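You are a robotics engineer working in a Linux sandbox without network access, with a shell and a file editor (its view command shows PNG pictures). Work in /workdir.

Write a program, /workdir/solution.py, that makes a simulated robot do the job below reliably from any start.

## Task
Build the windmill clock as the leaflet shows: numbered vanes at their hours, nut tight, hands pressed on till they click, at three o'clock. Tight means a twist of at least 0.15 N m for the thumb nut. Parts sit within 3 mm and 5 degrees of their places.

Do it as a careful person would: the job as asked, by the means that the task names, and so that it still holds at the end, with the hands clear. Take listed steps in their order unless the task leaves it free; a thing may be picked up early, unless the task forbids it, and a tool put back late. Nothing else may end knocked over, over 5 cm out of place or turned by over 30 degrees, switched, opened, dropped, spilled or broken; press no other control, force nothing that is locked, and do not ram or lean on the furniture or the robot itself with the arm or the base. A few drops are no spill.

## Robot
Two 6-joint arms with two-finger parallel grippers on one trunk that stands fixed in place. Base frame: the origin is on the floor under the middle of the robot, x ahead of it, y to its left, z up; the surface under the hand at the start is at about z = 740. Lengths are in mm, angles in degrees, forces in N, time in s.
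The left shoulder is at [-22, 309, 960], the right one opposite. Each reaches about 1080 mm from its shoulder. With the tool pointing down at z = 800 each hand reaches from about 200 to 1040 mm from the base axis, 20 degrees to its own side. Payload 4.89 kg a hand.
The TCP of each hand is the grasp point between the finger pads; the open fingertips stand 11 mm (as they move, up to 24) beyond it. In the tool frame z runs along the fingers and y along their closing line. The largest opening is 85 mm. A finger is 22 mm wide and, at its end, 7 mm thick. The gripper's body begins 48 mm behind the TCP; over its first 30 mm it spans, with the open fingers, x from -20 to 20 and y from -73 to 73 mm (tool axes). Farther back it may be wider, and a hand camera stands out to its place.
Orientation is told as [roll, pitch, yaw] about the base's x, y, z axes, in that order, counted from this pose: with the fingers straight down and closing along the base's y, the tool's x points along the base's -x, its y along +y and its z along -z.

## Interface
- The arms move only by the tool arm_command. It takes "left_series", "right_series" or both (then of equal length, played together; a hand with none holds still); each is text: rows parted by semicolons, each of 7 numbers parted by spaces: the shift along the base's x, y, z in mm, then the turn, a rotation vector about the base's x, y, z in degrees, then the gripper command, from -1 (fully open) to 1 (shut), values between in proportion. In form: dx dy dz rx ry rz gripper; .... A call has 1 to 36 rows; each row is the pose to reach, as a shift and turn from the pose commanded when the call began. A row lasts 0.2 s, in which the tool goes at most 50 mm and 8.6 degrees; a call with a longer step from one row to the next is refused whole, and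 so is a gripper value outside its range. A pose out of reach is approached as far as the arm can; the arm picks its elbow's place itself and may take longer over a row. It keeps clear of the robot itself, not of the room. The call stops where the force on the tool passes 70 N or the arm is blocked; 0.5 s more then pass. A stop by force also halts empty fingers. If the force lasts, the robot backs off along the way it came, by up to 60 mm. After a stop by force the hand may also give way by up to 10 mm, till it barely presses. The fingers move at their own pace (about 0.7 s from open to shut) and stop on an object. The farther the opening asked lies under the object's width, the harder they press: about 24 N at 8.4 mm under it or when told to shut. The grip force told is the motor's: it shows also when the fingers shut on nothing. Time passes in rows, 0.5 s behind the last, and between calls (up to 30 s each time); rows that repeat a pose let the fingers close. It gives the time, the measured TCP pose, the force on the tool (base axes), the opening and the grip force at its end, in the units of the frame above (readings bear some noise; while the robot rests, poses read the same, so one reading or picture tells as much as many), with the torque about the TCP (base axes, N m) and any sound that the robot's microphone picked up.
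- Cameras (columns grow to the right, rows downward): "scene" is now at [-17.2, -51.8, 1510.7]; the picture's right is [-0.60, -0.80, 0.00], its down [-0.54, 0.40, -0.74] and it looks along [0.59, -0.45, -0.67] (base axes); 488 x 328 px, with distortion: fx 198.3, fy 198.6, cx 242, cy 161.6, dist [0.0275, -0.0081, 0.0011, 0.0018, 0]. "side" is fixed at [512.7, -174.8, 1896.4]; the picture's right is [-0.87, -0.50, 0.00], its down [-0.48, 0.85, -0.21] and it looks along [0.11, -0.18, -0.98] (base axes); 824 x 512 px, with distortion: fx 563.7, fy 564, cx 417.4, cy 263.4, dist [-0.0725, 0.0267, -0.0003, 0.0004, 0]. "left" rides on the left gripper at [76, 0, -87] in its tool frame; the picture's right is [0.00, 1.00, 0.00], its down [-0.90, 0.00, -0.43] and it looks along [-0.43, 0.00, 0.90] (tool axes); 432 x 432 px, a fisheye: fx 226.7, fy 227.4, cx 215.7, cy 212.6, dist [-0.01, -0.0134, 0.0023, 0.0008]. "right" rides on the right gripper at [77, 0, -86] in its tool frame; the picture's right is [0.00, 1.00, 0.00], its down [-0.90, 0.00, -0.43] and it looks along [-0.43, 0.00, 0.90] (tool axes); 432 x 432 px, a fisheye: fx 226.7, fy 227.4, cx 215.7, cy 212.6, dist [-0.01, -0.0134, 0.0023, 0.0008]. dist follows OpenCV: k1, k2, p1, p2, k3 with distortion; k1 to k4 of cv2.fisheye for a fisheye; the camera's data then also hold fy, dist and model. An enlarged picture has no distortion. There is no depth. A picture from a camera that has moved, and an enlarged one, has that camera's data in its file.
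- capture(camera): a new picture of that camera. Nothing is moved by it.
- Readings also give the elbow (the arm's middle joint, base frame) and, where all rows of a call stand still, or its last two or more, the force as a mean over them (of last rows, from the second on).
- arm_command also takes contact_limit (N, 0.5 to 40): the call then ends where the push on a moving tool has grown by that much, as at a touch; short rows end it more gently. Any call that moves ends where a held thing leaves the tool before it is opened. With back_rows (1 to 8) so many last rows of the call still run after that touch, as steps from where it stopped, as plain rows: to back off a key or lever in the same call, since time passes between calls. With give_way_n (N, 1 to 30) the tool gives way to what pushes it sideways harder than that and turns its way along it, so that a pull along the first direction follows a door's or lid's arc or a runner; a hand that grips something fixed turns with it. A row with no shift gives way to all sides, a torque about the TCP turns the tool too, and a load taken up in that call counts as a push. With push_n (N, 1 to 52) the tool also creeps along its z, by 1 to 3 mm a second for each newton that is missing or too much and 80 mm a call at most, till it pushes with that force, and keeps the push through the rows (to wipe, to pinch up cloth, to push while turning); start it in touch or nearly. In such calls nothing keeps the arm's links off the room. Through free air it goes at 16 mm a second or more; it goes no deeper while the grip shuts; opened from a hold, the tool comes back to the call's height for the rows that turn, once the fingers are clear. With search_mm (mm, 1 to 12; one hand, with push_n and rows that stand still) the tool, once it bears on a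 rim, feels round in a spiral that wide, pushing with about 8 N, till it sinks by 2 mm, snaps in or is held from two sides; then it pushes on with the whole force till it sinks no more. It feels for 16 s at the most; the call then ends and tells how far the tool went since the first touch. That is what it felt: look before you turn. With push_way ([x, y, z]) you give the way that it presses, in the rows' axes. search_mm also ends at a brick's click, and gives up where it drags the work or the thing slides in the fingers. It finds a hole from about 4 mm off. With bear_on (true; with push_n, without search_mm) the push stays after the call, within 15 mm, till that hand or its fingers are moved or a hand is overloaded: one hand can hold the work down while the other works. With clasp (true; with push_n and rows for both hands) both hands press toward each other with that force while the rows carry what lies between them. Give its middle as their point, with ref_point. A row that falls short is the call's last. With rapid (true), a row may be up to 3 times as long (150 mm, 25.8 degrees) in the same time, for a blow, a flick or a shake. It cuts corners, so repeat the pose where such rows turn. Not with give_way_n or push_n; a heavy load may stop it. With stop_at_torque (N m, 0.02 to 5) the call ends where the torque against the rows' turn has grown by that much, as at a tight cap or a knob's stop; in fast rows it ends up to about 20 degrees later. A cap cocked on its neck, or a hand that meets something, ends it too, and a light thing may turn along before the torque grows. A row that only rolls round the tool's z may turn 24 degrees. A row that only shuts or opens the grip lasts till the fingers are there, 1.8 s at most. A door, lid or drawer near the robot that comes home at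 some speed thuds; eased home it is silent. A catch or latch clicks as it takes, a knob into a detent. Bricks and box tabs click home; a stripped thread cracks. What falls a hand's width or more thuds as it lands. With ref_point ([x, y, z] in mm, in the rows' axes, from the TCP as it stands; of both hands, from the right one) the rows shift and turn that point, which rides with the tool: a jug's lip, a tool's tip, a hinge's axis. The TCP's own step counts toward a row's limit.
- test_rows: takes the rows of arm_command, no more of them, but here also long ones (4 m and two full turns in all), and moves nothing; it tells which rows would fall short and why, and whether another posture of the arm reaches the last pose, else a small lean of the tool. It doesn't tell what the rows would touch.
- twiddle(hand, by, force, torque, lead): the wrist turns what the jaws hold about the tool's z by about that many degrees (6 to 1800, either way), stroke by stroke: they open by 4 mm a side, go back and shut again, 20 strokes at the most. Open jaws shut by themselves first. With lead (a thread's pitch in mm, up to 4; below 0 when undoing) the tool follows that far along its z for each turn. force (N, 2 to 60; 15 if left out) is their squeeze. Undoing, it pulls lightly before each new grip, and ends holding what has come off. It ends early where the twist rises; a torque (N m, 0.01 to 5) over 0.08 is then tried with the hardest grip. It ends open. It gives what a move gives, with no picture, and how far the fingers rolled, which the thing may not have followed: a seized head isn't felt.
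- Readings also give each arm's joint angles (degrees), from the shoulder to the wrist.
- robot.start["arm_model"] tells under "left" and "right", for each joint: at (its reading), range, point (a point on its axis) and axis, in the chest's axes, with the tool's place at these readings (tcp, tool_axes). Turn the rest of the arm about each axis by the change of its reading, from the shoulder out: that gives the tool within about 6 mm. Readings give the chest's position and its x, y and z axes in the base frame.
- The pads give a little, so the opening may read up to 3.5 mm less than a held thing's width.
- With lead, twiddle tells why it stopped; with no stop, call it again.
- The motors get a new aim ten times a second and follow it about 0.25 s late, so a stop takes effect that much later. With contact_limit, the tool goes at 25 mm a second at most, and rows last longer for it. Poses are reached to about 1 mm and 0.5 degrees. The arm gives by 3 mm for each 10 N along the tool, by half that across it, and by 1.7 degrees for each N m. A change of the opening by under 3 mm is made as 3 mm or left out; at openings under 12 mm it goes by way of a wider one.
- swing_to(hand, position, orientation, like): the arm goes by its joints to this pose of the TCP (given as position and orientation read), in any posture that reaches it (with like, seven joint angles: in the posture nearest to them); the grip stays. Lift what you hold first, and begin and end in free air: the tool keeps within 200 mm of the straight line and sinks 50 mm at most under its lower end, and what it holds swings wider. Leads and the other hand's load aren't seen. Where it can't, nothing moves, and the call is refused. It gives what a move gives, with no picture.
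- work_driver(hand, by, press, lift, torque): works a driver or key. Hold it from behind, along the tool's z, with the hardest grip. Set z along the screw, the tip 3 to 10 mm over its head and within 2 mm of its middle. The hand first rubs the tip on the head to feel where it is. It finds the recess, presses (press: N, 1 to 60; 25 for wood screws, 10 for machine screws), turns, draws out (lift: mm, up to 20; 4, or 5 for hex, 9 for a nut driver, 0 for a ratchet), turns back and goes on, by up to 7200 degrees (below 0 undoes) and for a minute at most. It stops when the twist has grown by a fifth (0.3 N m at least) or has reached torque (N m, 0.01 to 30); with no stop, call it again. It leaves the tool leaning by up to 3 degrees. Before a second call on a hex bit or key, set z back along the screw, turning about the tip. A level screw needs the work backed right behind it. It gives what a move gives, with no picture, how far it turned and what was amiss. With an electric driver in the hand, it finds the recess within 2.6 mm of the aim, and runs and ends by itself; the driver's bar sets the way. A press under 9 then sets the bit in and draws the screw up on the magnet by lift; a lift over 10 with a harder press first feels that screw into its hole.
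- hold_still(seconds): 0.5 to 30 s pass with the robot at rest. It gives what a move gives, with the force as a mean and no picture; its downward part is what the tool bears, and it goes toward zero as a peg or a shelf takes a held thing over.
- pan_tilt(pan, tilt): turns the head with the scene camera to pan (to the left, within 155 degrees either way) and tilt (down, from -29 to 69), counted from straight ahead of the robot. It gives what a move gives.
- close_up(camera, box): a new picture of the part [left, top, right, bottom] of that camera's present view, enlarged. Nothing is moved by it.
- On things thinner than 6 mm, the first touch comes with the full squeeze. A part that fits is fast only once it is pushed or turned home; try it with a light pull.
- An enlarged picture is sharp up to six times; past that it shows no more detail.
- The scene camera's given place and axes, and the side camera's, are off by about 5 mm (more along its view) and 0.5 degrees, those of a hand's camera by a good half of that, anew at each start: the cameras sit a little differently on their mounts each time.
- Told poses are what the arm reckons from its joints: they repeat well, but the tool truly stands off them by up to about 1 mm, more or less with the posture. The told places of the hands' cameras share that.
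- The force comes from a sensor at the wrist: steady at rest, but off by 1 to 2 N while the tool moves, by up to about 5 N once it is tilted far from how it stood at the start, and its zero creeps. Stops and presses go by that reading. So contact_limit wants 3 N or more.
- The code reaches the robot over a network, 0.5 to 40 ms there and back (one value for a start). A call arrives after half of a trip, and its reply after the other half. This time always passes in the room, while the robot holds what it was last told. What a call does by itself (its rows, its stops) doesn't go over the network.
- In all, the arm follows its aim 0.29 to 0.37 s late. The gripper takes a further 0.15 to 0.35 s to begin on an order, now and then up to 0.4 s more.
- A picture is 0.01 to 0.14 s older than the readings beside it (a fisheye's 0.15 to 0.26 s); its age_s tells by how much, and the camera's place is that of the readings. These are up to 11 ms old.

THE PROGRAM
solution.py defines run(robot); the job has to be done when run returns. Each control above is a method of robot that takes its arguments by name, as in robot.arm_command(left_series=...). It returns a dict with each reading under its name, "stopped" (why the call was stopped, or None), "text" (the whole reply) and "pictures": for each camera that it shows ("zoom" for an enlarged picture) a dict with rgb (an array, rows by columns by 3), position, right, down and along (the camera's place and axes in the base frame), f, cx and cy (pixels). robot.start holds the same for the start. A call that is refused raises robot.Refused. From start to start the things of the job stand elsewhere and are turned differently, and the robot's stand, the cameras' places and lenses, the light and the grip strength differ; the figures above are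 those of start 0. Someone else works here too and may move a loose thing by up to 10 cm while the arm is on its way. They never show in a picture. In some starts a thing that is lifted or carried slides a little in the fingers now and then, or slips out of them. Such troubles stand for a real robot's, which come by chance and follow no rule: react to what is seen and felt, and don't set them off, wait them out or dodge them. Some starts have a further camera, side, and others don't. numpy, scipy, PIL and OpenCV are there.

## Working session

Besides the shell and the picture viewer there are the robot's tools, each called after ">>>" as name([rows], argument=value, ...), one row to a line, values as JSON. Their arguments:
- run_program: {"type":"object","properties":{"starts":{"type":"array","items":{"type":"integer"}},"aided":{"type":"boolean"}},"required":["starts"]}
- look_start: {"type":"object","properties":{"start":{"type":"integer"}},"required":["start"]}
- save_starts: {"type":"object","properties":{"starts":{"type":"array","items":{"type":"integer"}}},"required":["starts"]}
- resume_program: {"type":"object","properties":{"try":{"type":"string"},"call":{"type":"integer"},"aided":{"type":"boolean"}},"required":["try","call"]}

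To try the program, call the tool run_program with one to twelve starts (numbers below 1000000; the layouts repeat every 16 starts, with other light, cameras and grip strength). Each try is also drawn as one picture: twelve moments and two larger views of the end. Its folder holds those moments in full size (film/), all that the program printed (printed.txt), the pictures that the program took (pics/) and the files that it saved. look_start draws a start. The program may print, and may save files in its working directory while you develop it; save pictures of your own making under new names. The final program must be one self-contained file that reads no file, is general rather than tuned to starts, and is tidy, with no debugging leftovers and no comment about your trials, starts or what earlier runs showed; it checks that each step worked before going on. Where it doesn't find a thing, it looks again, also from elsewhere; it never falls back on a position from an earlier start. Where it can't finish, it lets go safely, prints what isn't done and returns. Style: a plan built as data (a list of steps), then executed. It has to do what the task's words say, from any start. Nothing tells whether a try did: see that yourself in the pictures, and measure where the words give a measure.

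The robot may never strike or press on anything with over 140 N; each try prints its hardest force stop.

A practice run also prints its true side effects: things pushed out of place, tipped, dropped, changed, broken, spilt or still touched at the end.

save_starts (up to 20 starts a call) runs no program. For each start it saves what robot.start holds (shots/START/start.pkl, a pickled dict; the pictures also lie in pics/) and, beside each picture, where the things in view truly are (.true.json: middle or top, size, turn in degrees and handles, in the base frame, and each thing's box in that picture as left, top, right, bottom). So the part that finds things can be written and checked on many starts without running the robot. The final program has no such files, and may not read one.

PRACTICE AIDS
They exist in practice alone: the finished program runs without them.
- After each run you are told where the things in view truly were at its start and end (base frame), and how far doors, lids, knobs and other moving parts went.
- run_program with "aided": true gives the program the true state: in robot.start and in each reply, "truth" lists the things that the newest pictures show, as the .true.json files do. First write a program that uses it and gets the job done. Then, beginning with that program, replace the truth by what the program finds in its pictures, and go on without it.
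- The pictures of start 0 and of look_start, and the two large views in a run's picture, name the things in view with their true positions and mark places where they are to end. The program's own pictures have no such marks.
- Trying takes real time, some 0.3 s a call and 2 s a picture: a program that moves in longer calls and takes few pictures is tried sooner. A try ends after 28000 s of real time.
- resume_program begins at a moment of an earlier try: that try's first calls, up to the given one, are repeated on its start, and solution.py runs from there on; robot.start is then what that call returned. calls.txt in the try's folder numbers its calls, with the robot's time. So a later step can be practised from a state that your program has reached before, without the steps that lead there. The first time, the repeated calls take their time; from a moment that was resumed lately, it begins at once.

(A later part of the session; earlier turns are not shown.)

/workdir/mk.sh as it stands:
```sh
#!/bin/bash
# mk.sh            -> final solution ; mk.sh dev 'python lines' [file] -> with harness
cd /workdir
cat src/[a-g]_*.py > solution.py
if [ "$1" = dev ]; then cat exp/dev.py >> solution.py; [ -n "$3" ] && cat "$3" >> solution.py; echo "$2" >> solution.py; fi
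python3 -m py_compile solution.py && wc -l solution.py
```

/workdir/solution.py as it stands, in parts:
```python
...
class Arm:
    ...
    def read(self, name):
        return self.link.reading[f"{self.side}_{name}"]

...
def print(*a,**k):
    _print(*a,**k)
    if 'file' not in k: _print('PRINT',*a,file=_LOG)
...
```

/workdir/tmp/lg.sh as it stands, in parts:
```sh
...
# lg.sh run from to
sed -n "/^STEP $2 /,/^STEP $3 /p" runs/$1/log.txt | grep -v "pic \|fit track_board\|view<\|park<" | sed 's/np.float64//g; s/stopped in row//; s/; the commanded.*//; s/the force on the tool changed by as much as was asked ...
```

>>> run_program(starts=[208,210,212,214,216,217,218,220,221,222,225,227])

```text
start 208: the program ran to its end; ended at 756 s after 475 calls; force stops 0; side effects: none; picture: runs/050_start208/film.png
truly, at the start (base frame, mm): plain vane middle [439.0, -551.0, 753.0], turned -135.0 degrees; plain vane middle [743.0, -247.0, 753.0], turned -135.0 degrees; number three vane middle [902.0, -314.0, 754.0], turned 45.0 degrees; plain vane middle [345.0, -645.0, 753.0], turned -135.0 degrees; plain vane middle [789.0, -201.0, 753.0], turned 45.0 degrees; number six vane middle [392.0, -598.0, 754.0], turned 45.0 degrees; plain vane middle [934.0, -92.0, 753.0], turned 149.0 degrees; plain vane middle [856.0, -360.0, 753.0], turned -135.0 degrees; number nine vane middle [836.0, -154.0, 754.0], turned -135.0 degrees; plain vane middle [949.0, -267.0, 753.0], turned -135.0 degrees; plain vane middle [1027.0, -177.0, 749.0], turned -135.0 degrees; hub cover middle [562.0, -712.0, 757.0], turned 20.0 degrees; thumb nut middle [311.0, -713.0, 754.0], turned 162.0 degrees; hour hand middle [440.0, -744.0, 754.0], turned -45.0 degrees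; minute hand middle [351.0, -794.0, 754.0], turned 93.0 degrees
truly, at the end (base frame, mm): plain vane middle [674.0, -548.0, 773.0], turned -165.0 degrees; plain vane middle [562.0, -482.0, 773.0], turned 105.0 degrees; number three vane middle [586.0, -524.0, 774.0], turned 135.0 degrees; plain vane middle [676.0, -370.0, 773.0], turned -15.0 degrees; plain vane middle [562.0, -435.0, 773.0], turned 75.0 degrees; number six vane middle [586.0, -394.0, 774.0], turned 45.0 degrees; plain vane middle [740.0, -436.0, 773.0], turned -76.0 degrees; plain vane middle [627.0, -548.0, 773.0], turned 165.0 degrees; number nine vane middle [717.0, -395.0, 774.0], turned -46.0 degrees; plain vane middle [628.0, -370.0, 773.0], turned 14.0 degrees; plain vane middle [740.0, -484.0, 773.0], turned -105.0 degrees; hub cover middle [652.0, -459.0, 786.0], turned 20.0 degrees; thumb nut middle [651.0, -459.0, 799.0], turned 144.0 degrees; hour hand middle [628.0, -482.0, 811.0], turned -135.0 degrees; minute hand middle [686.0, -494.0, 822.0], turned -135.0 degrees; clock frame middle [663.0, -471.0, 787.0], turned -135.0 degrees
set vane (VI at 6): the fingers did not get hold of the VI
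The nut is tight: it bore 0.26 N m.
reached step 22 of 22 calls 475 t 755.9 real 1736

start 210: the program ran to its end; ended at 865 s after 550 calls; force stops 0; side effects: none; picture: runs/050_start210/film.png
truly, at the start (base frame, mm): plain vane middle [700.0, -180.0, 753.0], turned -90.0 degrees; plain vane middle [700.0, 250.0, 753.0], turned -90.0 degrees; number three vane middle [860.0, 316.0, 754.0], turned 90.0 degrees; plain vane middle [700.0, -312.0, 753.0], turned -90.0 degrees; plain vane middle [700.0, 316.0, 753.0], turned 90.0 degrees; number six vane middle [700.0, -246.0, 754.0], turned 90.0 degrees; plain vane middle [700.0, 448.0, 753.0], turned 90.0 degrees; plain vane middle [860.0, 250.0, 753.0], turned -90.0 degrees; number nine vane middle [700.0, 382.0, 754.0], turned -90.0 degrees; plain vane middle [860.0, 382.0, 753.0], turned -90.0 degrees; plain vane middle [970.0, 510.0, 748.0], turned -159.0 degrees; hub cover middle [844.0, -214.0, 757.0], turned -179.0 degrees; thumb nut middle [699.0, -411.0, 754.0], turned 28.0 degrees; hour hand middle [838.0, -315.0, 754.0], turned 0.0 degrees; minute hand middle [894.0, -428.0, 745.0], turned -95.0 degrees; clock frame middle [802.0, 35.0, 787.0], turned -90.0 degrees
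truly, at the end (base frame, mm): plain vane middle [865.0, -12.0, 773.0], turned -120.0 degrees; plain vane middle [739.0, -46.0, 773.0], turned 150.0 degrees; number three vane middle [785.0, -58.0, 774.0], turned 180.0 degrees; plain vane middle [832.0, 114.0, 773.0], turned -30.0 degrees; plain vane middle [706.0, -12.0, 773.0], turned 120.0 degrees; number six vane middle [694.0, 34.0, 774.0], turned 90.0 degrees; plain vane middle [706.0, 80.0, 773.0], turned 60.0 degrees; plain vane middle [831.0, -46.0, 773.0], turned -150.0 degrees; number nine vane middle [785.0, 126.0, 774.0], turned 0.0 degrees; plain vane middle [740.0, 113.0, 773.0], turned 30.0 degrees; plain vane middle [865.0, 80.0, 773.0], turned -60.0 degrees; hub cover middle [785.0, 34.0, 786.0], turned -156.0 degrees; thumb nut middle [785.0, 34.0, 799.0], turned 9.0 degrees; hour hand middle [785.0, 2.0, 811.0], turned -90.0 degrees; minute hand middle [835.0, 34.0, 822.0], turned -91.0 degrees
set vane (VI at 6): the fingers did not get hold of the VI
set vane (IX at 9): the IX slipped out of the fingers
set vane (plain at 11): the plain slipped out of the fingers
The nut is tight: it bore 0.27 N m.
reached step 22 of 22 calls 550 t 864.8 real 1907

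start 212: the program ran to its end; ended at 769 s after 481 calls; force stops 0; side effects: none; picture: runs/050_start212/film.png
truly, at the start (base frame, mm): plain vane middle [700.0, -180.0, 753.0], turned -90.0 degrees; plain vane middle [700.0, 250.0, 753.0], turned -90.0 degrees; number three vane middle [860.0, 316.0, 754.0], turned 90.0 degrees; plain vane middle [700.0, -312.0, 753.0], turned -90.0 degrees; plain vane middle [700.0, 316.0, 753.0], turned 90.0 degrees; number six vane middle [700.0, -246.0, 754.0], turned 90.0 degrees; plain vane middle [687.0, 469.0, 753.0], turned 116.0 degrees; plain vane middle [860.0, 250.0, 753.0], turned -90.0 degrees; number nine vane middle [700.0, 382.0, 754.0], turned -90.0 degrees; plain vane middle [860.0, 382.0, 753.0], turned -90.0 degrees; plain vane middle [847.0, 493.0, 753.0], turned -144.0 degrees; hub cover middle [860.0, -208.0, 757.0], turned 0.0 degrees; thumb nut middle [746.0, -422.0, 751.0], turned -56.0 degrees; hour hand middle [838.0, -315.0, 754.0], turned 0.0 degrees; minute hand middle [855.0, -370.0, 754.0], turned -90.0 degrees; clock frame middle [802.0, 35.0, 787.0], turned -90.0 degrees
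truly, at the end (base frame, mm): plain vane middle [865.0, -10.0, 773.0], turned -120.0 degrees; plain vane middle [739.0, -43.0, 773.0], turned 150.0 degrees; number three vane middle [784.0, -56.0, 774.0], turned 180.0 degrees; plain vane middle [865.0, 82.0, 773.0], turned -60.0 degrees; plain vane middle [831.0, 116.0, 773.0], turned -30.0 degrees; number six vane middle [693.0, 37.0, 774.0], turned 90.0 degrees; plain vane middle [706.0, 83.0, 773.0], turned 60.0 degrees; plain vane middle [831.0, -43.0, 773.0], turned -150.0 degrees; number nine vane middle [785.0, 129.0, 774.0], turned 0.0 degrees; plain vane middle [705.0, -10.0, 773.0], turned 120.0 degrees; plain vane middle [739.0, 116.0, 773.0], turned 30.0 degrees; hub cover middle [785.0, 37.0, 786.0], turned 33.0 degrees; thumb nut middle [785.0, 36.0, 799.0], turned 70.0 degrees; hour hand middle [785.0, 4.0, 811.0], turned -90.0 degrees; minute hand middle [835.0, 37.0, 822.0], turned -90.0 degrees
set vane (plain at 5): the plain slipped out of the fingers
The nut is tight: it bore 0.27 N m.
reached step 22 of 22 calls 481 t 768.6 real 1788

start 214: the program ran to its end; ended at 858 s after 509 calls; force stops 0; side effects: none; picture: runs/050_start214/film.png
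truly, at the start (base frame, mm): plain vane middle [704.0, -195.0, 753.0], turned -91.0 degrees; plain vane middle [750.0, 200.0, 753.0], turned -90.0 degrees; number three vane middle [910.0, 266.0, 754.0], turned 90.0 degrees; plain vane middle [750.0, -362.0, 753.0], turned -90.0 degrees; plain vane middle [750.0, 266.0, 753.0], turned 90.0 degrees; number six vane middle [750.0, -296.0, 754.0], turned 90.0 degrees; plain vane middle [757.0, 455.0, 751.0], turned -151.0 degrees; plain vane middle [910.0, 200.0, 753.0], turned -90.0 degrees; number nine vane middle [750.0, 332.0, 754.0], turned -90.0 degrees; plain vane middle [910.0, 332.0, 753.0], turned -90.0 degrees; plain vane middle [995.0, 450.0, 751.0], turned -123.0 degrees; hub cover middle [920.0, -265.0, 757.0], turned -90.0 degrees; thumb nut middle [769.0, -446.0, 754.0], turned 103.0 degrees; hour hand middle [888.0, -365.0, 754.0], turned 0.0 degrees; minute hand middle [901.0, -473.0, 745.0], turned -88.0 degrees; clock frame middle [852.0, -15.0, 787.0], turned -90.0 degrees
truly, at the end (base frame, mm): plain vane middle [913.0, -60.0, 773.0], turned -119.0 degrees; plain vane middle [787.0, -93.0, 773.0], turned 150.0 degrees; number three vane middle [833.0, -105.0, 774.0], turned 180.0 degrees; plain vane middle [879.0, -94.0, 773.0], turned -150.0 degrees; plain vane middle [753.0, 33.0, 773.0], turned 60.0 degrees; number six vane middle [741.0, -13.0, 774.0], turned 90.0 degrees; plain vane middle [879.0, 65.0, 773.0], turned -30.0 degrees; plain vane middle [753.0, -60.0, 773.0], turned 120.0 degrees; number nine vane middle [833.0, 79.0, 774.0], turned 0.0 degrees; plain vane middle [787.0, 66.0, 773.0], turned 30.0 degrees; plain vane middle [913.0, 32.0, 773.0], turned -60.0 degrees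; hub cover middle [833.0, -14.0, 786.0], turned -65.0 degrees; thumb nut middle [833.0, -14.0, 799.0], turned 68.0 degrees; hour hand middle [833.0, -46.0, 811.0], turned -90.0 degrees; minute hand middle [882.0, -13.0, 822.0], turned -90.0 degrees
set vane (plain at 1): the plain slipped out of the fingers
The nut is tight: it bore 0.30 N m.
reached step 22 of 22 calls 509 t 858.1 real 1937

start 216: the program ran to its end; ended at 856 s after 502 calls; force stops 0; side effects: none; picture: runs/050_start216/film.png
truly, at the start (base frame, mm): plain vane middle [750.0, -230.0, 753.0], turned -90.0 degrees; plain vane middle [750.0, 200.0, 753.0], turned -90.0 degrees; number three vane middle [910.0, 266.0, 754.0], turned 90.0 degrees; plain vane middle [750.0, -362.0, 753.0], turned -90.0 degrees; plain vane middle [750.0, 266.0, 753.0], turned 90.0 degrees; number six vane middle [750.0, -296.0, 754.0], turned 90.0 degrees; plain vane middle [706.0, 432.0, 753.0], turned 138.0 degrees; plain vane middle [910.0, 200.0, 753.0], turned -90.0 degrees; number nine vane middle [750.0, 332.0, 754.0], turned -90.0 degrees; plain vane middle [910.0, 332.0, 753.0], turned -90.0 degrees; plain vane middle [895.0, 436.0, 753.0], turned 173.0 degrees; hub cover middle [920.0, -265.0, 757.0], turned -90.0 degrees; thumb nut middle [734.0, -495.0, 745.0], turned -132.0 degrees; hour hand middle [888.0, -365.0, 754.0], turned 0.0 degrees; minute hand middle [890.0, -468.0, 754.0], turned -41.0 degrees; clock frame middle [852.0, -15.0, 787.0], turned -90.0 degrees
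truly, at the end (base frame, mm): plain vane middle [914.0, -61.0, 773.0], turned -120.0 degrees; plain vane middle [788.0, -95.0, 773.0], turned 150.0 degrees; number three vane middle [834.0, -107.0, 774.0], turned 180.0 degrees; plain vane middle [880.0, -95.0, 773.0], turned -150.0 degrees; plain vane middle [755.0, 31.0, 773.0], turned 60.0 degrees; number six vane middle [742.0, -15.0, 774.0], turned 90.0 degrees; plain vane middle [913.0, 30.0, 773.0], turned -60.0 degrees; plain vane middle [754.0, -61.0, 773.0], turned 120.0 degrees; number nine vane middle [834.0, 77.0, 774.0], turned 0.0 degrees; plain vane middle [788.0, 64.0, 773.0], turned 31.0 degrees; plain vane middle [880.0, 65.0, 773.0], turned -30.0 degrees; hub cover middle [834.0, -15.0, 786.0], turned -120.0 degrees; thumb nut middle [834.0, -15.0, 799.0], turned -142.0 degrees; hour hand middle [834.0, -48.0, 811.0], turned -90.0 degrees; minute hand middle [884.0, -14.0, 822.0], turned -89.0 degrees
The nut is tight: it bore 0.29 N m.
reached step 22 of 22 calls 502 t 856.1 real 1945

start 217: the program ran to its end; ended at 814 s after 506 calls; force stops 0; side effects: none; picture: runs/050_start217/film.png
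truly, at the start (base frame, mm): plain vane middle [750.0, -180.0, 753.0], turned -90.0 degrees; plain vane middle [750.0, 250.0, 753.0], turned -90.0 degrees; number three vane middle [910.0, 316.0, 754.0], turned 90.0 degrees; plain vane middle [750.0, -312.0, 753.0], turned -90.0 degrees; plain vane middle [750.0, 316.0, 753.0], turned 90.0 degrees; number six vane middle [750.0, -246.0, 754.0], turned 90.0 degrees; plain vane middle [745.0, 487.0, 753.0], turned -128.0 degrees; plain vane middle [910.0, 250.0, 753.0], turned -90.0 degrees; number nine vane middle [750.0, 382.0, 754.0], turned -90.0 degrees; plain vane middle [910.0, 382.0, 753.0], turned -90.0 degrees; plain vane middle [952.0, 480.0, 753.0], turned 135.0 degrees; hub cover middle [949.0, -206.0, 757.0], turned -2.0 degrees; thumb nut middle [794.0, -380.0, 754.0], turned 117.0 degrees; hour hand middle [914.0, -314.0, 754.0], turned 22.0 degrees; minute hand middle [851.0, -465.0, 750.0], turned 170.0 degrees; clock frame middle [852.0, 35.0, 787.0], turned -90.0 degrees
truly, at the end (base frame, mm): plain vane middle [913.0, -11.0, 773.0], turned -120.0 degrees; plain vane middle [878.0, -45.0, 773.0], turned -150.0 degrees; number three vane middle [832.0, -57.0, 774.0], turned 180.0 degrees; plain vane middle [913.0, 81.0, 773.0], turned -61.0 degrees; plain vane middle [753.0, -10.0, 773.0], turned 120.0 degrees; number six vane middle [741.0, 36.0, 774.0], turned 90.0 degrees; plain vane middle [753.0, 82.0, 773.0], turned 60.0 degrees; plain vane middle [786.0, -45.0, 773.0], turned 150.0 degrees; number nine vane middle [834.0, 127.0, 774.0], turned 0.0 degrees; plain vane middle [787.0, 115.0, 773.0], turned 30.0 degrees; plain vane middle [880.0, 115.0, 773.0], turned -30.0 degrees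; hub cover middle [833.0, 35.0, 786.0], turned -7.0 degrees; thumb nut middle [833.0, 35.0, 799.0], turned 99.0 degrees; hour hand middle [833.0, 3.0, 811.0], turned -90.0 degrees; minute hand middle [883.0, 35.0, 822.0], turned -90.0 degrees
set vane (plain at 2): the fingers did not get hold of the plain
The nut is tight: it bore 0.23 N m.
reached step 22 of 22 calls 506 t 813.6 real 1998

start 218: the program ran to its end; ended at 712 s after 458 calls; force stops 0; side effects: none; picture: runs/050_start218/film.png
truly, at the start (base frame, mm): plain vane middle [439.0, -551.0, 753.0], turned -135.0 degrees; plain vane middle [743.0, -247.0, 753.0], turned -135.0 degrees; number three vane middle [902.0, -314.0, 754.0], turned 45.0 degrees; plain vane middle [345.0, -645.0, 753.0], turned -135.0 degrees; plain vane middle [789.0, -201.0, 753.0], turned 45.0 degrees; number six vane middle [392.0, -598.0, 754.0], turned 45.0 degrees; plain vane middle [895.0, -58.0, 752.0], turned 64.0 degrees; plain vane middle [856.0, -360.0, 753.0], turned -135.0 degrees; number nine vane middle [836.0, -154.0, 754.0], turned -135.0 degrees; plain vane middle [949.0, -267.0, 753.0], turned -135.0 degrees; plain vane middle [974.0, -144.0, 753.0], turned -40.0 degrees; hub cover middle [534.0, -696.0, 757.0], turned -135.0 degrees; thumb nut middle [251.0, -702.0, 752.0], turned -14.0 degrees; hour hand middle [440.0, -744.0, 754.0], turned -45.0 degrees; minute hand middle [415.0, -781.0, 754.0], turned 45.0 degrees
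truly, at the end (base frame, mm): plain vane middle [675.0, -548.0, 773.0], turned -165.0 degrees; plain vane middle [562.0, -483.0, 773.0], turned 105.0 degrees; number three vane middle [586.0, -525.0, 774.0], turned 135.0 degrees; plain vane middle [675.0, -370.0, 773.0], turned -15.0 degrees; plain vane middle [562.0, -435.0, 773.0], turned 75.0 degrees; number six vane middle [585.0, -394.0, 774.0], turned 45.0 degrees; plain vane middle [740.0, -435.0, 773.0], turned -75.0 degrees; plain vane middle [627.0, -548.0, 773.0], turned 165.0 degrees; number nine vane middle [716.0, -394.0, 774.0], turned -45.0 degrees; plain vane middle [627.0, -370.0, 773.0], turned 15.0 degrees; plain vane middle [740.0, -483.0, 773.0], turned -105.0 degrees; hub cover middle [651.0, -459.0, 786.0], turned -110.0 degrees; thumb nut middle [651.0, -459.0, 799.0], turned 53.0 degrees; hour hand middle [628.0, -482.0, 811.0], turned -135.0 degrees; minute hand middle [686.0, -494.0, 822.0], turned -134.0 degrees; clock frame middle [663.0, -471.0, 787.0], turned -135.0 degrees
The nut is tight: it bore 0.29 N m.
reached step 22 of 22 calls 458 t 712.0 real 1683

start 220: the program ran to its end; ended at 716 s after 449 calls; force stops 0; side effects: none; picture: runs/050_start220/film.png
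truly, at the start (base frame, mm): plain vane middle [700.0, -180.0, 753.0], turned -90.0 degrees; plain vane middle [700.0, 250.0, 753.0], turned -90.0 degrees; number three vane middle [860.0, 316.0, 754.0], turned 90.0 degrees; plain vane middle [700.0, -312.0, 753.0], turned -90.0 degrees; plain vane middle [700.0, 316.0, 753.0], turned 90.0 degrees; number six vane middle [700.0, -246.0, 754.0], turned 90.0 degrees; plain vane middle [714.0, 461.0, 753.0], turned 74.0 degrees; plain vane middle [860.0, 250.0, 753.0], turned -90.0 degrees; number nine vane middle [700.0, 382.0, 754.0], turned -90.0 degrees; plain vane middle [860.0, 382.0, 753.0], turned -90.0 degrees; plain vane middle [860.0, 448.0, 753.0], turned 90.0 degrees; hub cover middle [881.0, -230.0, 757.0], turned -88.0 degrees; thumb nut middle [733.0, -367.0, 754.0], turned 114.0 degrees; hour hand middle [814.0, -348.0, 754.0], turned -44.0 degrees; minute hand middle [792.0, -446.0, 745.0], turned -95.0 degrees; clock frame middle [802.0, 35.0, 787.0], turned -90.0 degrees
truly, at the end (base frame, mm): plain vane middle [866.0, -12.0, 773.0], turned -120.0 degrees; plain vane middle [740.0, -46.0, 773.0], turned 150.0 degrees; number three vane middle [786.0, -58.0, 774.0], turned 180.0 degrees; plain vane middle [866.0, 80.0, 773.0], turned -60.0 degrees; plain vane middle [706.0, -12.0, 773.0], turned 120.0 degrees; number six vane middle [694.0, 35.0, 774.0], turned 90.0 degrees; plain vane middle [706.0, 81.0, 773.0], turned 60.0 degrees; plain vane middle [832.0, -46.0, 773.0], turned -150.0 degrees; number nine vane middle [787.0, 127.0, 774.0], turned 0.0 degrees; plain vane middle [740.0, 114.0, 773.0], turned 30.0 degrees; plain vane middle [833.0, 114.0, 773.0], turned -30.0 degrees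; hub cover middle [787.0, 34.0, 786.0], turned -96.0 degrees; thumb nut middle [786.0, 34.0, 799.0], turned 97.0 degrees; hour hand middle [786.0, 2.0, 811.0], turned -90.0 degrees; minute hand middle [836.0, 34.0, 822.0], turned -90.0 degrees
The nut is tight: it bore 0.27 N m.
reached step 22 of 22 calls 449 t 715.7 real 1570

start 221: the program ran to its end; ended at 760 s after 458 calls; force stops 0; side effects: none; picture: runs/050_start221/film.png
truly, at the start (base frame, mm): plain vane middle [800.0, -180.0, 753.0], turned -90.0 degrees; plain vane middle [800.0, 250.0, 753.0], turned -90.0 degrees; number three vane middle [960.0, 316.0, 754.0], turned 90.0 degrees; plain vane middle [800.0, -312.0, 753.0], turned -90.0 degrees; plain vane middle [800.0, 316.0, 753.0], turned 90.0 degrees; number six vane middle [800.0, -246.0, 754.0], turned 90.0 degrees; plain vane middle [786.0, 482.0, 753.0], turned -87.0 degrees; plain vane middle [960.0, 250.0, 753.0], turned -90.0 degrees; number nine vane middle [800.0, 382.0, 754.0], turned -90.0 degrees; plain vane middle [960.0, 382.0, 753.0], turned -90.0 degrees; plain vane middle [960.0, 448.0, 753.0], turned 90.0 degrees; hub cover middle [959.0, -215.0, 757.0], turned -89.0 degrees; thumb nut middle [812.0, -401.0, 754.0], turned 47.0 degrees; hour hand middle [938.0, -315.0, 754.0], turned 0.0 degrees; minute hand middle [965.0, -434.0, 754.0], turned 151.0 degrees; clock frame middle [902.0, 35.0, 787.0], turned -90.0 degrees
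truly, at the end (base frame, mm): plain vane middle [929.0, -47.0, 773.0], turned -151.0 degrees; plain vane middle [964.0, -13.0, 773.0], turned -120.0 degrees; number three vane middle [883.0, -59.0, 774.0], turned 180.0 degrees; plain vane middle [837.0, -46.0, 773.0], turned 150.0 degrees; plain vane middle [804.0, -13.0, 773.0], turned 120.0 degrees; number six vane middle [792.0, 34.0, 774.0], turned 90.0 degrees; plain vane middle [838.0, 113.0, 773.0], turned 30.0 degrees; plain vane middle [930.0, 113.0, 773.0], turned -30.0 degrees; number nine vane middle [884.0, 126.0, 774.0], turned 0.0 degrees; plain vane middle [964.0, 79.0, 773.0], turned -60.0 degrees; plain vane middle [804.0, 80.0, 773.0], turned 60.0 degrees; hub cover middle [884.0, 33.0, 786.0], turned -65.0 degrees; thumb nut middle [884.0, 33.0, 799.0], turned 43.0 degrees; hour hand middle [884.0, 1.0, 811.0], turned -90.0 degrees; minute hand middle [933.0, 33.0, 822.0], turned -90.0 degrees; door middle [100.0, -622.0, 999.0], turned to 0.0 degrees (shut 0.0, open 100.0)
truly, parts that move: door turns from 0 (shut) to 100 (open) degrees: 0 at the start, 0 to 0 on the way, 0 at the end
The nut is tight: it bore 0.26 N m.
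reached step 22 of 22 calls 458 t 759.9 real 1791

start 222: the program ran to its end; ended at 756 s after 494 calls; force stops 0; side effects: none; picture: runs/050_start222/film.png
truly, at the start (base frame, mm): plain vane middle [800.0, -230.0, 753.0], turned -90.0 degrees; plain vane middle [800.0, 200.0, 753.0], turned -90.0 degrees; number three vane middle [960.0, 266.0, 754.0], turned 90.0 degrees; plain vane middle [800.0, -362.0, 753.0], turned -90.0 degrees; plain vane middle [800.0, 266.0, 753.0], turned 90.0 degrees; number six vane middle [800.0, -296.0, 754.0], turned 90.0 degrees; plain vane middle [788.0, 443.0, 752.0], turned 122.0 degrees; plain vane middle [960.0, 200.0, 753.0], turned -90.0 degrees; number nine vane middle [800.0, 332.0, 754.0], turned -90.0 degrees; plain vane middle [960.0, 332.0, 753.0], turned -90.0 degrees; plain vane middle [959.0, 438.0, 753.0], turned 105.0 degrees; hub cover middle [970.0, -265.0, 757.0], turned -90.0 degrees; thumb nut middle [789.0, -451.0, 754.0], turned -30.0 degrees; hour hand middle [938.0, -365.0, 754.0], turned 0.0 degrees; minute hand middle [884.0, -417.0, 754.0], turned 94.0 degrees
truly, at the end (base frame, mm): plain vane middle [961.0, -61.0, 773.0], turned -120.0 degrees; plain vane middle [835.0, -95.0, 773.0], turned 150.0 degrees; number three vane middle [881.0, -107.0, 774.0], turned 180.0 degrees; plain vane middle [927.0, -95.0, 773.0], turned -150.0 degrees; plain vane middle [801.0, -61.0, 773.0], turned 120.0 degrees; number six vane middle [789.0, -15.0, 774.0], turned 90.0 degrees; plain vane middle [928.0, 65.0, 773.0], turned -30.0 degrees; plain vane middle [836.0, 65.0, 773.0], turned 30.0 degrees; number nine vane middle [881.0, 77.0, 774.0], turned 0.0 degrees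; plain vane middle [961.0, 31.0, 773.0], turned -61.0 degrees; plain vane middle [801.0, 32.0, 773.0], turned 60.0 degrees; hub cover middle [881.0, -14.0, 786.0], turned -95.0 degrees; thumb nut middle [881.0, -15.0, 799.0], turned -50.0 degrees; hour hand middle [882.0, -47.0, 811.0], turned -90.0 degrees; minute hand middle [931.0, -14.0, 822.0], turned -90.0 degrees
The nut is tight: it bore 0.25 N m.
press hand (minute hand at 12): the fingers did not get hold of the minute hand
reached step 22 of 22 calls 494 t 755.9 real 1925

start 225: the program ran to its end; ended at 766 s after 476 calls; force stops 0; side effects: none; picture: runs/050_start225/film.png
truly, at the start (base frame, mm): plain vane middle [750.0, -230.0, 753.0], turned -90.0 degrees; plain vane middle [750.0, 200.0, 753.0], turned -90.0 degrees; number three vane middle [910.0, 266.0, 754.0], turned 90.0 degrees; plain vane middle [750.0, -362.0, 753.0], turned -90.0 degrees; plain vane middle [750.0, 266.0, 753.0], turned 90.0 degrees; number six vane middle [750.0, -296.0, 754.0], turned 90.0 degrees; plain vane middle [721.0, 425.0, 753.0], turned -110.0 degrees; plain vane middle [910.0, 200.0, 753.0], turned -90.0 degrees; number nine vane middle [750.0, 332.0, 754.0], turned -90.0 degrees; plain vane middle [910.0, 332.0, 753.0], turned -90.0 degrees; plain vane middle [888.0, 433.0, 753.0], turned 113.0 degrees; hub cover middle [939.0, -259.0, 757.0], turned 12.0 degrees; thumb nut middle [783.0, -476.0, 750.0], turned -110.0 degrees; hour hand middle [888.0, -365.0, 754.0], turned 0.0 degrees; minute hand middle [905.0, -420.0, 754.0], turned -90.0 degrees
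truly, at the end (base frame, mm): plain vane middle [915.0, -62.0, 773.0], turned -120.0 degrees; plain vane middle [788.0, -96.0, 773.0], turned 149.0 degrees; number three vane middle [835.0, -108.0, 774.0], turned 179.0 degrees; plain vane middle [881.0, -96.0, 773.0], turned -150.0 degrees; plain vane middle [756.0, 31.0, 773.0], turned 60.0 degrees; number six vane middle [743.0, -16.0, 774.0], turned 90.0 degrees; plain vane middle [915.0, 30.0, 773.0], turned -60.0 degrees; plain vane middle [755.0, -61.0, 773.0], turned 120.0 degrees; number nine vane middle [835.0, 76.0, 774.0], turned 0.0 degrees; plain vane middle [789.0, 64.0, 773.0], turned 30.0 degrees; plain vane middle [881.0, 64.0, 773.0], turned -30.0 degrees; hub cover middle [835.0, -16.0, 786.0], turned 21.0 degrees; thumb nut middle [835.0, -16.0, 799.0], turned 6.0 degrees; hour hand middle [835.0, -49.0, 811.0], turned -90.0 degrees; minute hand middle [885.0, -16.0, 822.0], turned -90.0 degrees
The nut is tight: it bore 0.27 N m.
reached step 22 of 22 calls 476 t 766.2 real 1846

start 227: the program ran to its end; ended at 773 s after 490 calls; force stops 0; side effects: none; picture: runs/050_start227/film.png
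truly, at the start (base frame, mm): plain vane middle [750.0, -230.0, 753.0], turned -90.0 degrees; plain vane middle [750.0, 200.0, 753.0], turned -90.0 degrees; number three vane middle [910.0, 266.0, 754.0], turned 90.0 degrees; plain vane middle [750.0, -362.0, 753.0], turned -90.0 degrees; plain vane middle [750.0, 266.0, 753.0], turned 90.0 degrees; number six vane middle [750.0, -296.0, 754.0], turned 90.0 degrees; plain vane middle [738.0, 439.0, 753.0], turned -123.0 degrees; plain vane middle [910.0, 200.0, 753.0], turned -90.0 degrees; number nine vane middle [750.0, 332.0, 754.0], turned -90.0 degrees; plain vane middle [910.0, 332.0, 753.0], turned -90.0 degrees; plain vane middle [910.0, 398.0, 753.0], turned 90.0 degrees; hub cover middle [920.0, -265.0, 757.0], turned -90.0 degrees; thumb nut middle [745.0, -430.0, 754.0], turned -90.0 degrees; hour hand middle [888.0, -365.0, 754.0], turned 0.0 degrees; minute hand middle [904.0, -449.0, 754.0], turned -91.0 degrees; clock frame middle [852.0, -15.0, 787.0], turned -90.0 degrees
truly, at the end (base frame, mm): plain vane middle [913.0, -60.0, 773.0], turned -120.0 degrees; plain vane middle [787.0, -94.0, 773.0], turned 150.0 degrees; number three vane middle [833.0, -106.0, 774.0], turned -180.0 degrees; plain vane middle [879.0, -94.0, 773.0], turned -150.0 degrees; plain vane middle [753.0, 32.0, 773.0], turned 60.0 degrees; number six vane middle [741.0, -14.0, 774.0], turned 90.0 degrees; plain vane middle [913.0, 32.0, 773.0], turned -60.0 degrees; plain vane middle [753.0, -60.0, 773.0], turned 120.0 degrees; number nine vane middle [833.0, 78.0, 774.0], turned 0.0 degrees; plain vane middle [788.0, 66.0, 773.0], turned 30.0 degrees; plain vane middle [880.0, 66.0, 773.0], turned -30.0 degrees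; hub cover middle [834.0, -14.0, 786.0], turned -85.0 degrees; thumb nut middle [833.0, -14.0, 799.0], turned -114.0 degrees; hour hand middle [833.0, -46.0, 811.0], turned -90.0 degrees; minute hand middle [883.0, -13.0, 822.0], turned -90.0 degrees
The nut is tight: it bore 0.30 N m.
reached step 22 of 22 calls 490 t 773.0 real 1867
```

```bash
cd /workdir; f(){ grep -v "pic \|fit \|view<\|park<\|is_seated" runs/$1/log.txt | grep -B$3 -A$4 "$2" | sed 's/np.float64//g; s/stopped in row//; s/; the commanded.*//; s/the force on the tool changed by as much as was asked//; s/ cpu .*//' | grep -v "== survey\|find_wheel\|amiss\|STEP" | cut -c1-170; }; for s in 208 210 217 222; do echo "=== $s"; f 050_start$s "did not get hold" 6 8; done
```

```text
=== 208
  == examine ('VI', '[390.9 -598.0 749.0 | yaw 134.9 lean 0.0]', (0.89), '(-0.5 0.4 0.0 0.0 0.0 0.0)')
#54 t93/202 arm_ r take<bring  (380.3 -586.9 797.8) (0.0 0.0 -45.4) w 56.4 F (0.1 0.0 0.3) Mz 0.01  
#55 t95/205 arm_ r take<bring {'contact_limit': 7} (380.3 -587.5 773.7) (0.0 -0.1 -45.4) w 56.4 F (-0.1 -0.4 0.6) Mz 0.01  
#56 t96/206 arm_ r set_opening<take  (380.3 -587.5 773.7) (0.0 -0.1 -45.1) w 0.0 F (-0.2 -0.4 0.6) Mz 0.01  
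#57 t98/207 arm_ r set_opening<take  (380.3 -587.5 773.7) (0.0 -0.1 -45.1) w 56.0 F (-0.3 -0.4 0.7) Mz 0.01  
#58 t99/208 arm_ r take<bring  (379.7 -587.2 818.7) (0.1 -0.1 -45.1) w 56.4 F (0.0 -0.2 0.2) Mz -0.01  
PRINT set vane (VI at 6): the fingers did not get hold of the VI
  == choose (('VI', 6), '[450.2 -647.3 749.0 | yaw 134.6 lean 0.0]', 'right', '[6.0 -0.0 24.0 | yaw -0.0 lean 0.0]', 2.25, 37, 53, np.True_)
#72 t125/249 arm_ r approach<take  (445.5 -643.1 818.9) (0.0 0.2 -45.6) w 53.2 F (0.2 -0.3 0.5) Mz 0.01  
  == examine ('VI', '[449.5 -646.7 749.0 | yaw 134.6 lean 0.0]', (0.86), '(-0.7 0.6 -0.0 0.0 0.0 0.0)')
#75 t127/252 arm_ r take<bring  (444.8 -642.8 798.5) (0.0 0.2 -45.6) w 53.2 F (0.3 -0.1 0.2) Mz 0.0  
=== 210
#73 t120/215 arm_ l approach<take  (675.9 -246.1 817.9) (0.1 0.1 179.9) w 58.0 F (-0.1 -0.3 -0.3) Mz 0.0  
  == examine ('VI', '[700.0 -245.8 749.0 | yaw 179.7 lean 0.0]', (0.96), '(-0.2 0.3 0.0 -0.0 -0.0 -0.1)')
#76 t122/218 arm_ l take<bring  (676.2 -245.4 797.2) (0.1 0.1 179.9) w 58.0 F (-0.7 -0.1 -0.1) Mz 0.01  
#77 t124/223 arm_ l take<bring {'contact_limit': 7} (676.2 -246.1 777.5) (0.6 0.1 179.9) w 58.0 F (-0.1 0.4 1.8) Mz -0.01  STOP  6 (left hand): 
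#78 t125/225 arm_ l set_opening<take  (676.1 -246.2 777.5) (0.5 0.1 179.9) w 58.0 F (0.3 0.3 1.5) Mz 0.01  
#79 t126/226 arm_ l take<bring  (676.2 -246.4 817.0) (0.5 0.1 179.9) w 58.0 F (-0.5 -0.3 -0.6) Mz -0.02  
PRINT set vane (VI at 6): the fingers did not get hold of the VI
  == choose (('VI', 6), '[721.9 -268.1 749.0 | yaw 175.5 lean 0.0]', 'right', '[52.5 -0.0 28.2 | yaw -0.0 lean 30.0]', 39.75, 48, 57, np.False_)
#95 t161/276 arm_ r approach<take  (646.7 -262.2 815.6) (0.1 -30.1 -4.6) w 57.2 F (1.5 -1.1 0.4) Mz 0.11  
  == examine ('VI', '[722.0 -268.4 749.0 | yaw 175.5 lean 0.0]', (0.89), '(0.1 -0.3 -0.0 -0.0 0.0 0.0)')
#98 t163/279 arm_ r take<bring  (658.2 -262.9 797.5) (0.1 -30.0 -4.6) w 57.2 F (1.3 -1.2 0.6) Mz 0.13  
=== 217
#122 t199/357 arm_ l approach<take  (757.3 249.1 818.0) (0.1 -6.0 -0.3) w 56.4 F (0.6 -0.5 0.4) Mz -0.01  
  == examine ('plain', '[749.2 249.9 749.0 | yaw -0.2 lean 0.0]', (0.87), '(-0.4 0.8 -0.0 -0.0 0.0 -0.0)')
#125 t201/362 arm_ l take<bring  (758.9 250.0 797.3) (0.1 -6.1 -0.3) w 56.4 F (0.8 0.1 0.1) Mz -0.02  
#126 t203/365 arm_ l take<bring {'contact_limit': 7} (761.6 250.1 778.4) (0.0 -6.0 -0.3) w 56.4 F (0.1 0.9 1.9) Mz -0.03  STOP  6 (left hand): 
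#127 t204/368 arm_ l set_opening<take  (761.6 250.0 778.4) (0.1 -6.0 -0.3) w 56.4 F (0.3 0.9 1.8) Mz -0.03  
#128 t205/370 arm_ l take<bring  (756.9 250.4 818.1) (0.1 -6.1 -0.3) w 56.4 F (0.5 0.3 -0.2) Mz -0.04  
PRINT set vane (plain at 2): the fingers did not get hold of the plain
  == choose (('plain', 2), '[729.0 193.3 749.0 | yaw 14.9 lean 0.0]', 'left', '[12.7 0.0 24.8 | yaw -0.0 lean 6.0]', 1.7999999999999998, 40, 56, np.True_)
#145 t234/419 arm_ l approach<take  (743.8 200.6 899.6) (1.5 5.4 -150.3) w 56.4 F (1.0 -0.3 0.7) Mz -0.01  
#146 t235/422 arm_ l approach<take  (737.0 195.5 818.1) (0.0 5.8 -165.0) w 56.4 F (0.6 -0.1 0.6) Mz -0.01  
  == examine ('plain', '[728.3 194.5 748.2 | yaw 14.9 lean 1.6]', (0.83), '(-0.7 1.1 -0.8 -1.6 -0.3 0.0)')
=== 222
  == examine ('minute hand', '[935.3 -414.0 749.0 | yaw -176.2 lean 0.0]', (0.91), '(-0.2 0.1 -0.0 -0.0 0.0 0.1)')
#432 t681/1673 arm_ r take<bring  (936.1 -414.3 800.1) (0.2 0.2 4.1) w 34.5 F (-0.7 -0.4 -1.0) Mz 0.0  
#433 t683/1676 arm_ r take<bring {'contact_limit': 7} (935.9 -413.9 775.4) (0.2 0.2 4.1) w 34.5 F (0.4 -0.7 0.0) Mz 0.02  
#434 t685/1683 arm_ r set_opening<take  (936.2 -413.8 775.9) (0.2 0.2 4.1) w 0.0 F (0.2 -0.9 0.7) Mz 0.01  
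#435 t686/1688 arm_ r set_opening<take  (936.1 -413.7 775.6) (0.2 0.2 4.1) w 33.9 F (0.4 -0.4 0.8) Mz 0.02  
#436 t687/1690 arm_ r take<bring  (936.1 -414.0 820.9) (0.2 0.1 4.1) w 33.9 F (0.2 -1.0 -0.7) Mz 0.0  
PRINT press hand (minute hand at 12): the fingers did not get hold of the minute hand
  == choose (('minute hand', 12), '[1013.6 -418.8 749.0 | yaw -177.6 lean 0.0]', 'right', '[3.8 -0.0 26.9 | yaw -0.0 lean 9.0]', 2.6999999999999997, 18, 34, np.True_)
#446 t702/1740 arm_ r approach<take  (1003.1 -419.2 821.3) (0.0 -8.8 2.8) w 33.9 F (-1.1 0.4 -0.3) Mz 0.0  
  == examine ('minute hand', '[1012.9 -418.9 749.0 | yaw -177.5 lean 0.0]', (0.89), '(-0.7 -0.1 0.0 0.0 0.0 0.1)')
#449 t704/1745 arm_ r take<bring  (1006.0 -419.0 800.3) (0.0 -8.8 2.8) w 33.9 F (-0.4 0.8 0.8) Mz -0.01  
#450 t706/1749 arm_ r take<bring {'contact_limit': 7} (1009.7 -419.5 776.9) (0.0 -8.8 2.8) w 33.9 F (-0.7 0.3 -0.6) Mz 0.01  
```

View /workdir/runs/050_start222/film.png

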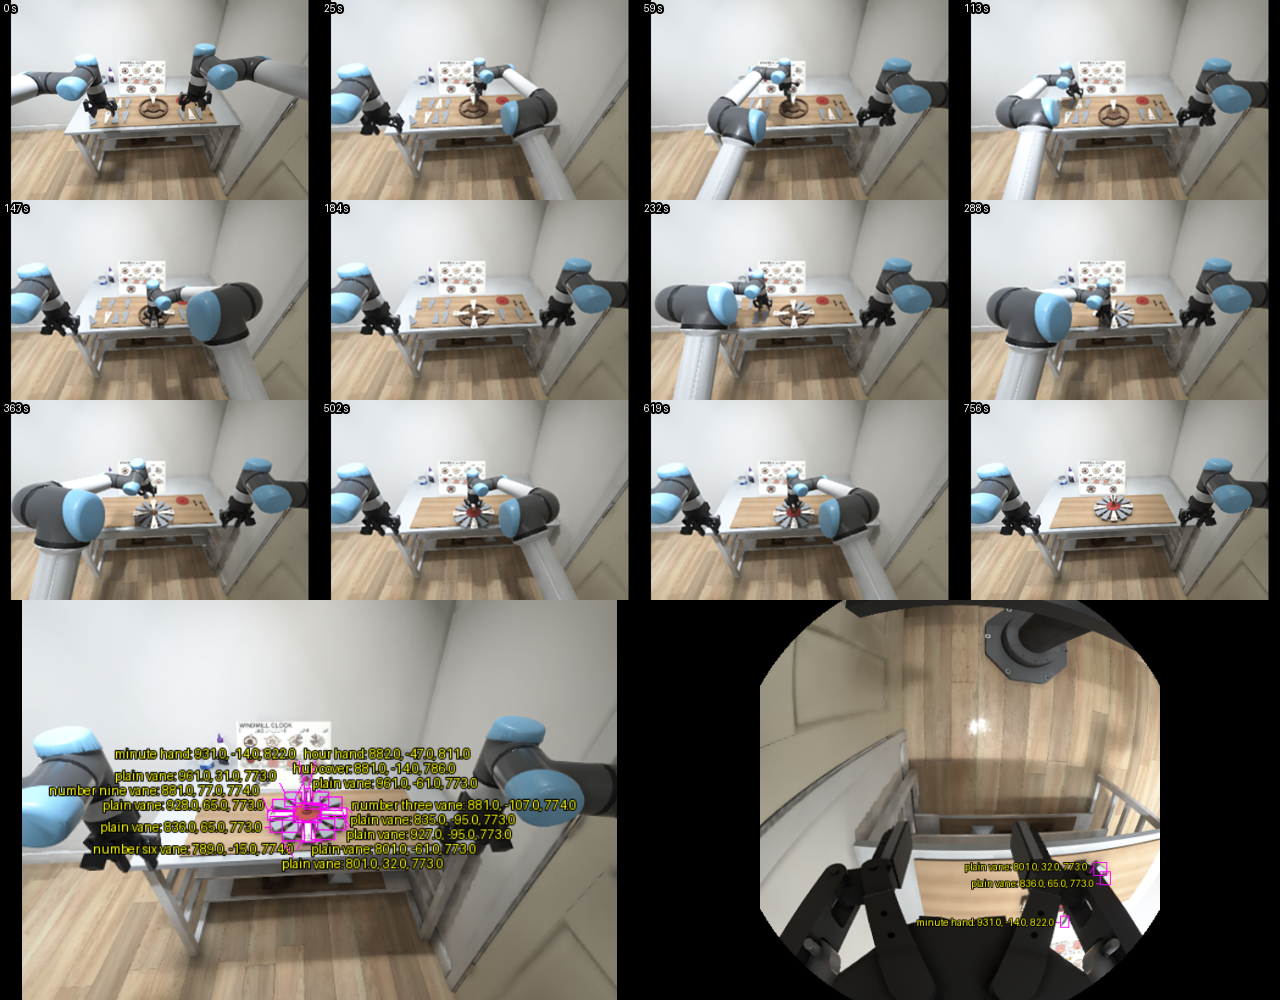

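```bash
cd /workdir; ./mk.sh; awk 'length>120' solution.py; sed -n '1,107p;200,290p' src/b_shapes.py; python3 - <<'E'
import ast,re,collections
src=open('/workdir/solution.py').read(); t=ast.parse(src)
names=collections.Counter(re.findall(r'[A-Za-z_]\w*',src))
for n in ast.walk(t):
    if isinstance(n,(ast.FunctionDef,ast.ClassDef)) and names[n.name]<2 and not n.name.startswith('__'): print('unused def',n.name)
    if isinstance(n,ast.Name) and isinstance(n.ctx,ast.Store) and names[n.id]<2: print('unused name',n.id,n.lineno)
    if isinstance(n,ast.Attribute) and isinstance(n.ctx,ast.Store) and names[n.attr]<2: print('unused attr',n.attr,n.lineno)
print(re.findall(r'open\(|pickle|truth|trial|start \d|print\(.*',src))
E
```

```text
1830 solution.py


# ---------------------------------------------------------------- shapes

class Shape:
    """A thing as points along its edges, round shafts (foot, head, radius) and convex lumps."""

    def __init__(self, points=(), tangents=(), shafts=(), lumps=()):
        self.points, self.tangents = np.reshape(points, (-1, 3)), np.reshape(tangents, (-1, 3))
        self.shafts, self.lumps = list(shafts), list(lumps)

    def __add__(self, other):
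        return Shape(np.vstack([self.points, other.points]),
                     np.vstack([self.tangents, other.tangents]),
                     self.shafts + other.shafts, self.lumps + other.lumps)

    def at(self, pose):
        shafts = [(apply(pose, foot), apply(pose, head), r) for foot, head, r in self.shafts]
        back = inv(pose)
        return Shape(apply(pose, self.points), self.tangents @ pose[:3, :3].T, shafts,
                     [planes @ back for planes in self.lumps])

    def clearance(self, points):
        """About how near the points come to the lumps; below zero if one is inside."""
        return min((points @ planes[:, :3].T + planes[:, 3]).max(1).min(initial=np.inf)
                   for planes in self.lumps)

    def surface(self):
        """Points on its edges and all over its upper faces."""
        def inside(points):
            return np.any([(points @ planes[:, :3].T + planes[:, 3]).max(1) < 0 for planes in self.lumps], axis=0)

        x, y, z = self.points.T
        grid = np.array(list(itertools.product(np.arange(x.min(), x.max(), 6), np.arange(y.min(), y.max(), 6),
                                               np.unique(z.round(1)))))
        return np.vstack([self.points, grid[inside(grid - (0, 0, 0.2)) & ~inside(grid + (0, 0, 0.2))]])

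    def hides(self, points, eye):
        hidden = np.zeros(len(points), bool)
        for planes in self.lumps:
            outside = points @ planes[:, :3].T + planes[:, 3] + 0.15
            rate = (eye - points) @ planes[:, :3].T + 1e-9
            crossing = -outside / rate
            hidden |= (np.where(rate < 0, crossing, 0).max(1).clip(0)
                       < np.where(rate > 0, crossing, 1).min(1).clip(None, 1))
        return hidden

    def edges(self, eye):
        """The points and tangents of the edges and shaft outlines that face the eye."""
        points, tangents = [self.points], [self.tangents]
        for foot, head, radius in self.shafts:
            axis = unit(head - foot)
            toward = eye - foot - axis * np.dot(eye - foot, axis)
            sine = min(radius / max(norm(toward), 1e-6), 1)
            count = int(norm(head - foot) / 1.5)
            stem = foot + np.outer((np.arange(count) + 0.5) / count, head - foot)
            for side in (-1, 1):
                aside = side * np.sqrt(1 - sine ** 2) * np.cross(axis, unit(toward))
                points.append(stem + radius * (sine * unit(toward) + aside))
                tangents.append(np.tile(axis, (count, 1)))
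        points, tangents = np.vstack(points), np.vstack(tangents)
        seen = ~self.hides(points, eye)
        return points[seen], tangents[seen]


def joined(shapes):
    return sum(shapes, Shape())


def circle(radius, corners=96):
    angles = np.arange(corners) * 2 * np.pi / corners
    return radius * np.c_[np.cos(angles), np.sin(angles)]


def mirrored(half):
    """An outline from its half on one side of the x axis."""
    return np.array(half + [(x, -y) for x, y in half[::-1] if y])


def rectangle(x, y):
    return mirrored([(-x, y), (x, y)])


def rim(outline, z, step=2.5):
    loop = np.c_[np.vstack([outline, outline[:1]]), np.full(len(outline) + 1, z)]
    sides = np.diff(loop, axis=0)
    ends = np.cumsum(norm(sides, axis=1))
    count = max(10, round(ends[-1] / step))
    along = (np.arange(count) + 0.5) * ends[-1] / count
    side = np.searchsorted(ends, along)
    tangents = unit(sides[side])
    return Shape(loop[side + 1] - tangents * (ends[side] - along)[:, None], tangents)


def lump(corners):
    return Shape(lumps=[np.unique(ConvexHull(corners).equations.round(6), axis=0)])


def block(outline, bottom, top):
    return lump([(x, y, z) for x, y in outline for z in (bottom, top)])


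def slab(outline, bottom, top, step=2.5):
    return rim(outline, bottom, step) + rim(outline, top, step) + block(outline, bottom, top)



def vane_grasps(x):
    """A vane tapers: the pads' corners hold it toward its wide end, or, less surely, their edges if steep."""
    cost = 0.25 * abs(x - 15)
    return (grasps(level(x, 0, 0), 35.3 + 0.3 * x, 8.8, cost, 11)
            + grasps(level(x, 0, 0, 180), 35.3 + 0.3 * x, 8.8, cost, -11)
            + grasps(level(x, 0, 0, 180), 32.3 + 0.3 * x, 8.8, cost + 40, 11, (48, 54)))


def hub_grasps(yaw):
    """A hand is held by its hub; a finger may stand over its blade."""
    blade = 1.5 * bool(yaw % 180)
    return [grasp for x in (0, -4, 4, -7, 7)
            for grasp in grasps(turn(z=yaw) @ shift(x, 0, blade), 18, 9.3 - blade, 5 * blade + 2 * abs(x), -x)]


def nut_grasps(yaw):
    return [grasp for x in (0, -5, 5) for grasp in grasps(turn(z=yaw + 15) @ shift(x), 26, 10, 2 * abs(x), -x)]


class Model:
    """A kind of part.

    face is the height of its plainest outline and symmetry the turn after which it looks the same.
    seat is where it sits on the wheel when it points at twelve, hover the height at which it is lined up
    with the seat, and most_lean how far the tool may lean there. dark are points at which it is black.
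    """

    def __init__(self, shape, face, symmetry, seat, hover, most_lean, grasps, dark=()):
        self.shape, self.face, self.symmetry, self.dark = shape, face, symmetry, dark
        self.seat, self.rise, self.most_lean = seat, hover - seat[2, 3], most_lean
        self.grasps = list(itertools.chain(*grasps))
        self.costs, self.tools = np.array([g.cost for g in self.grasps]), np.array([g.tool for g in self.grasps])


def hand_model(shape, height):
    length = shape.points[:, 0].max()
    dark = np.vstack([hole(5.5, 0).points[::3], np.linspace((12, 0, 0), (0.85 * length, 0, 0), 12)])
    return Model(shape, 0.7, 360, shift(z=height), 82, 13, map(hub_grasps, YAWS), dark)


YAWS = range(0, 360, 30)
VANE_MODEL = Model(VANE, 8.8, 360, shift(92, 0, 20), 38, 19, map(vane_grasps, range(-39, 43, 9)))
MODELS = {
    **{name: VANE_MODEL for name in (*NUMERALS, "plain")},
    "cover": Model(COVER, 5.1, 30, shift(z=29.8), 82, 19, (grasps(level(0, 0, 5.1, yaw), 40, 10) for yaw in YAWS)),
    "nut": Model(NUT, 10, 30, shift(z=45), 82, 13, map(nut_grasps, YAWS)),
    "hour hand": hand_model(HOUR_HAND, 57.4),
    "minute hand": hand_model(MINUTE_HAND, 68),
}


class Part:
    """A part and its pose; score tells how well it was seen."""

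    def __init__(self, kind, pose, score=1.0):
        self.kind, self.pose, self.score, self.model = kind, pose, score, MODELS[kind]

    @property
    def points(self):
        return apply(self.pose, self.model.shape.points)

    @property
    def surface(self):
        return apply(self.pose, self.model.shape.surface)

    @property
    def middle(self):
        points = self.model.shape.points
        return apply(self.pose, (points.min(0) + points.max(0)) / 2)

    def touches(self, other):
        """Whether the outlines of two different things meet, seen from above."""
        return not self.is_at(other) and KDTree(other.points[:, :2]).query(self.points[:, :2])[0].min() < 2

    def is_at(self, other):
        """Whether the two can only be the same thing."""
        turned = abs(wrapped(heading(self.pose) - heading(other.pose), self.model.symmetry))
        if self.model is not other.model:
            return norm((self.pose - other.pose)[:3, 3]) < 6
        return norm((self.middle - other.middle)[:2]) < (30 if turned < 20 else 12)


def seat(kind, hour):
    return turn(z=-30 * hour) @ MODELS[kind].seat
unused def run
['trial', 'trial', 'trial', 'trial', 'trial', 'print(f"The nut is tight: it bore {twist:.2f} N m.")', 'print(f"{describe(PLAN[index])}: {trouble}")', 'print(f"withdrawing: {trouble}")', 'print("Not done: " + ", ".join(undone) if undone else "The clock is built.")']
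```

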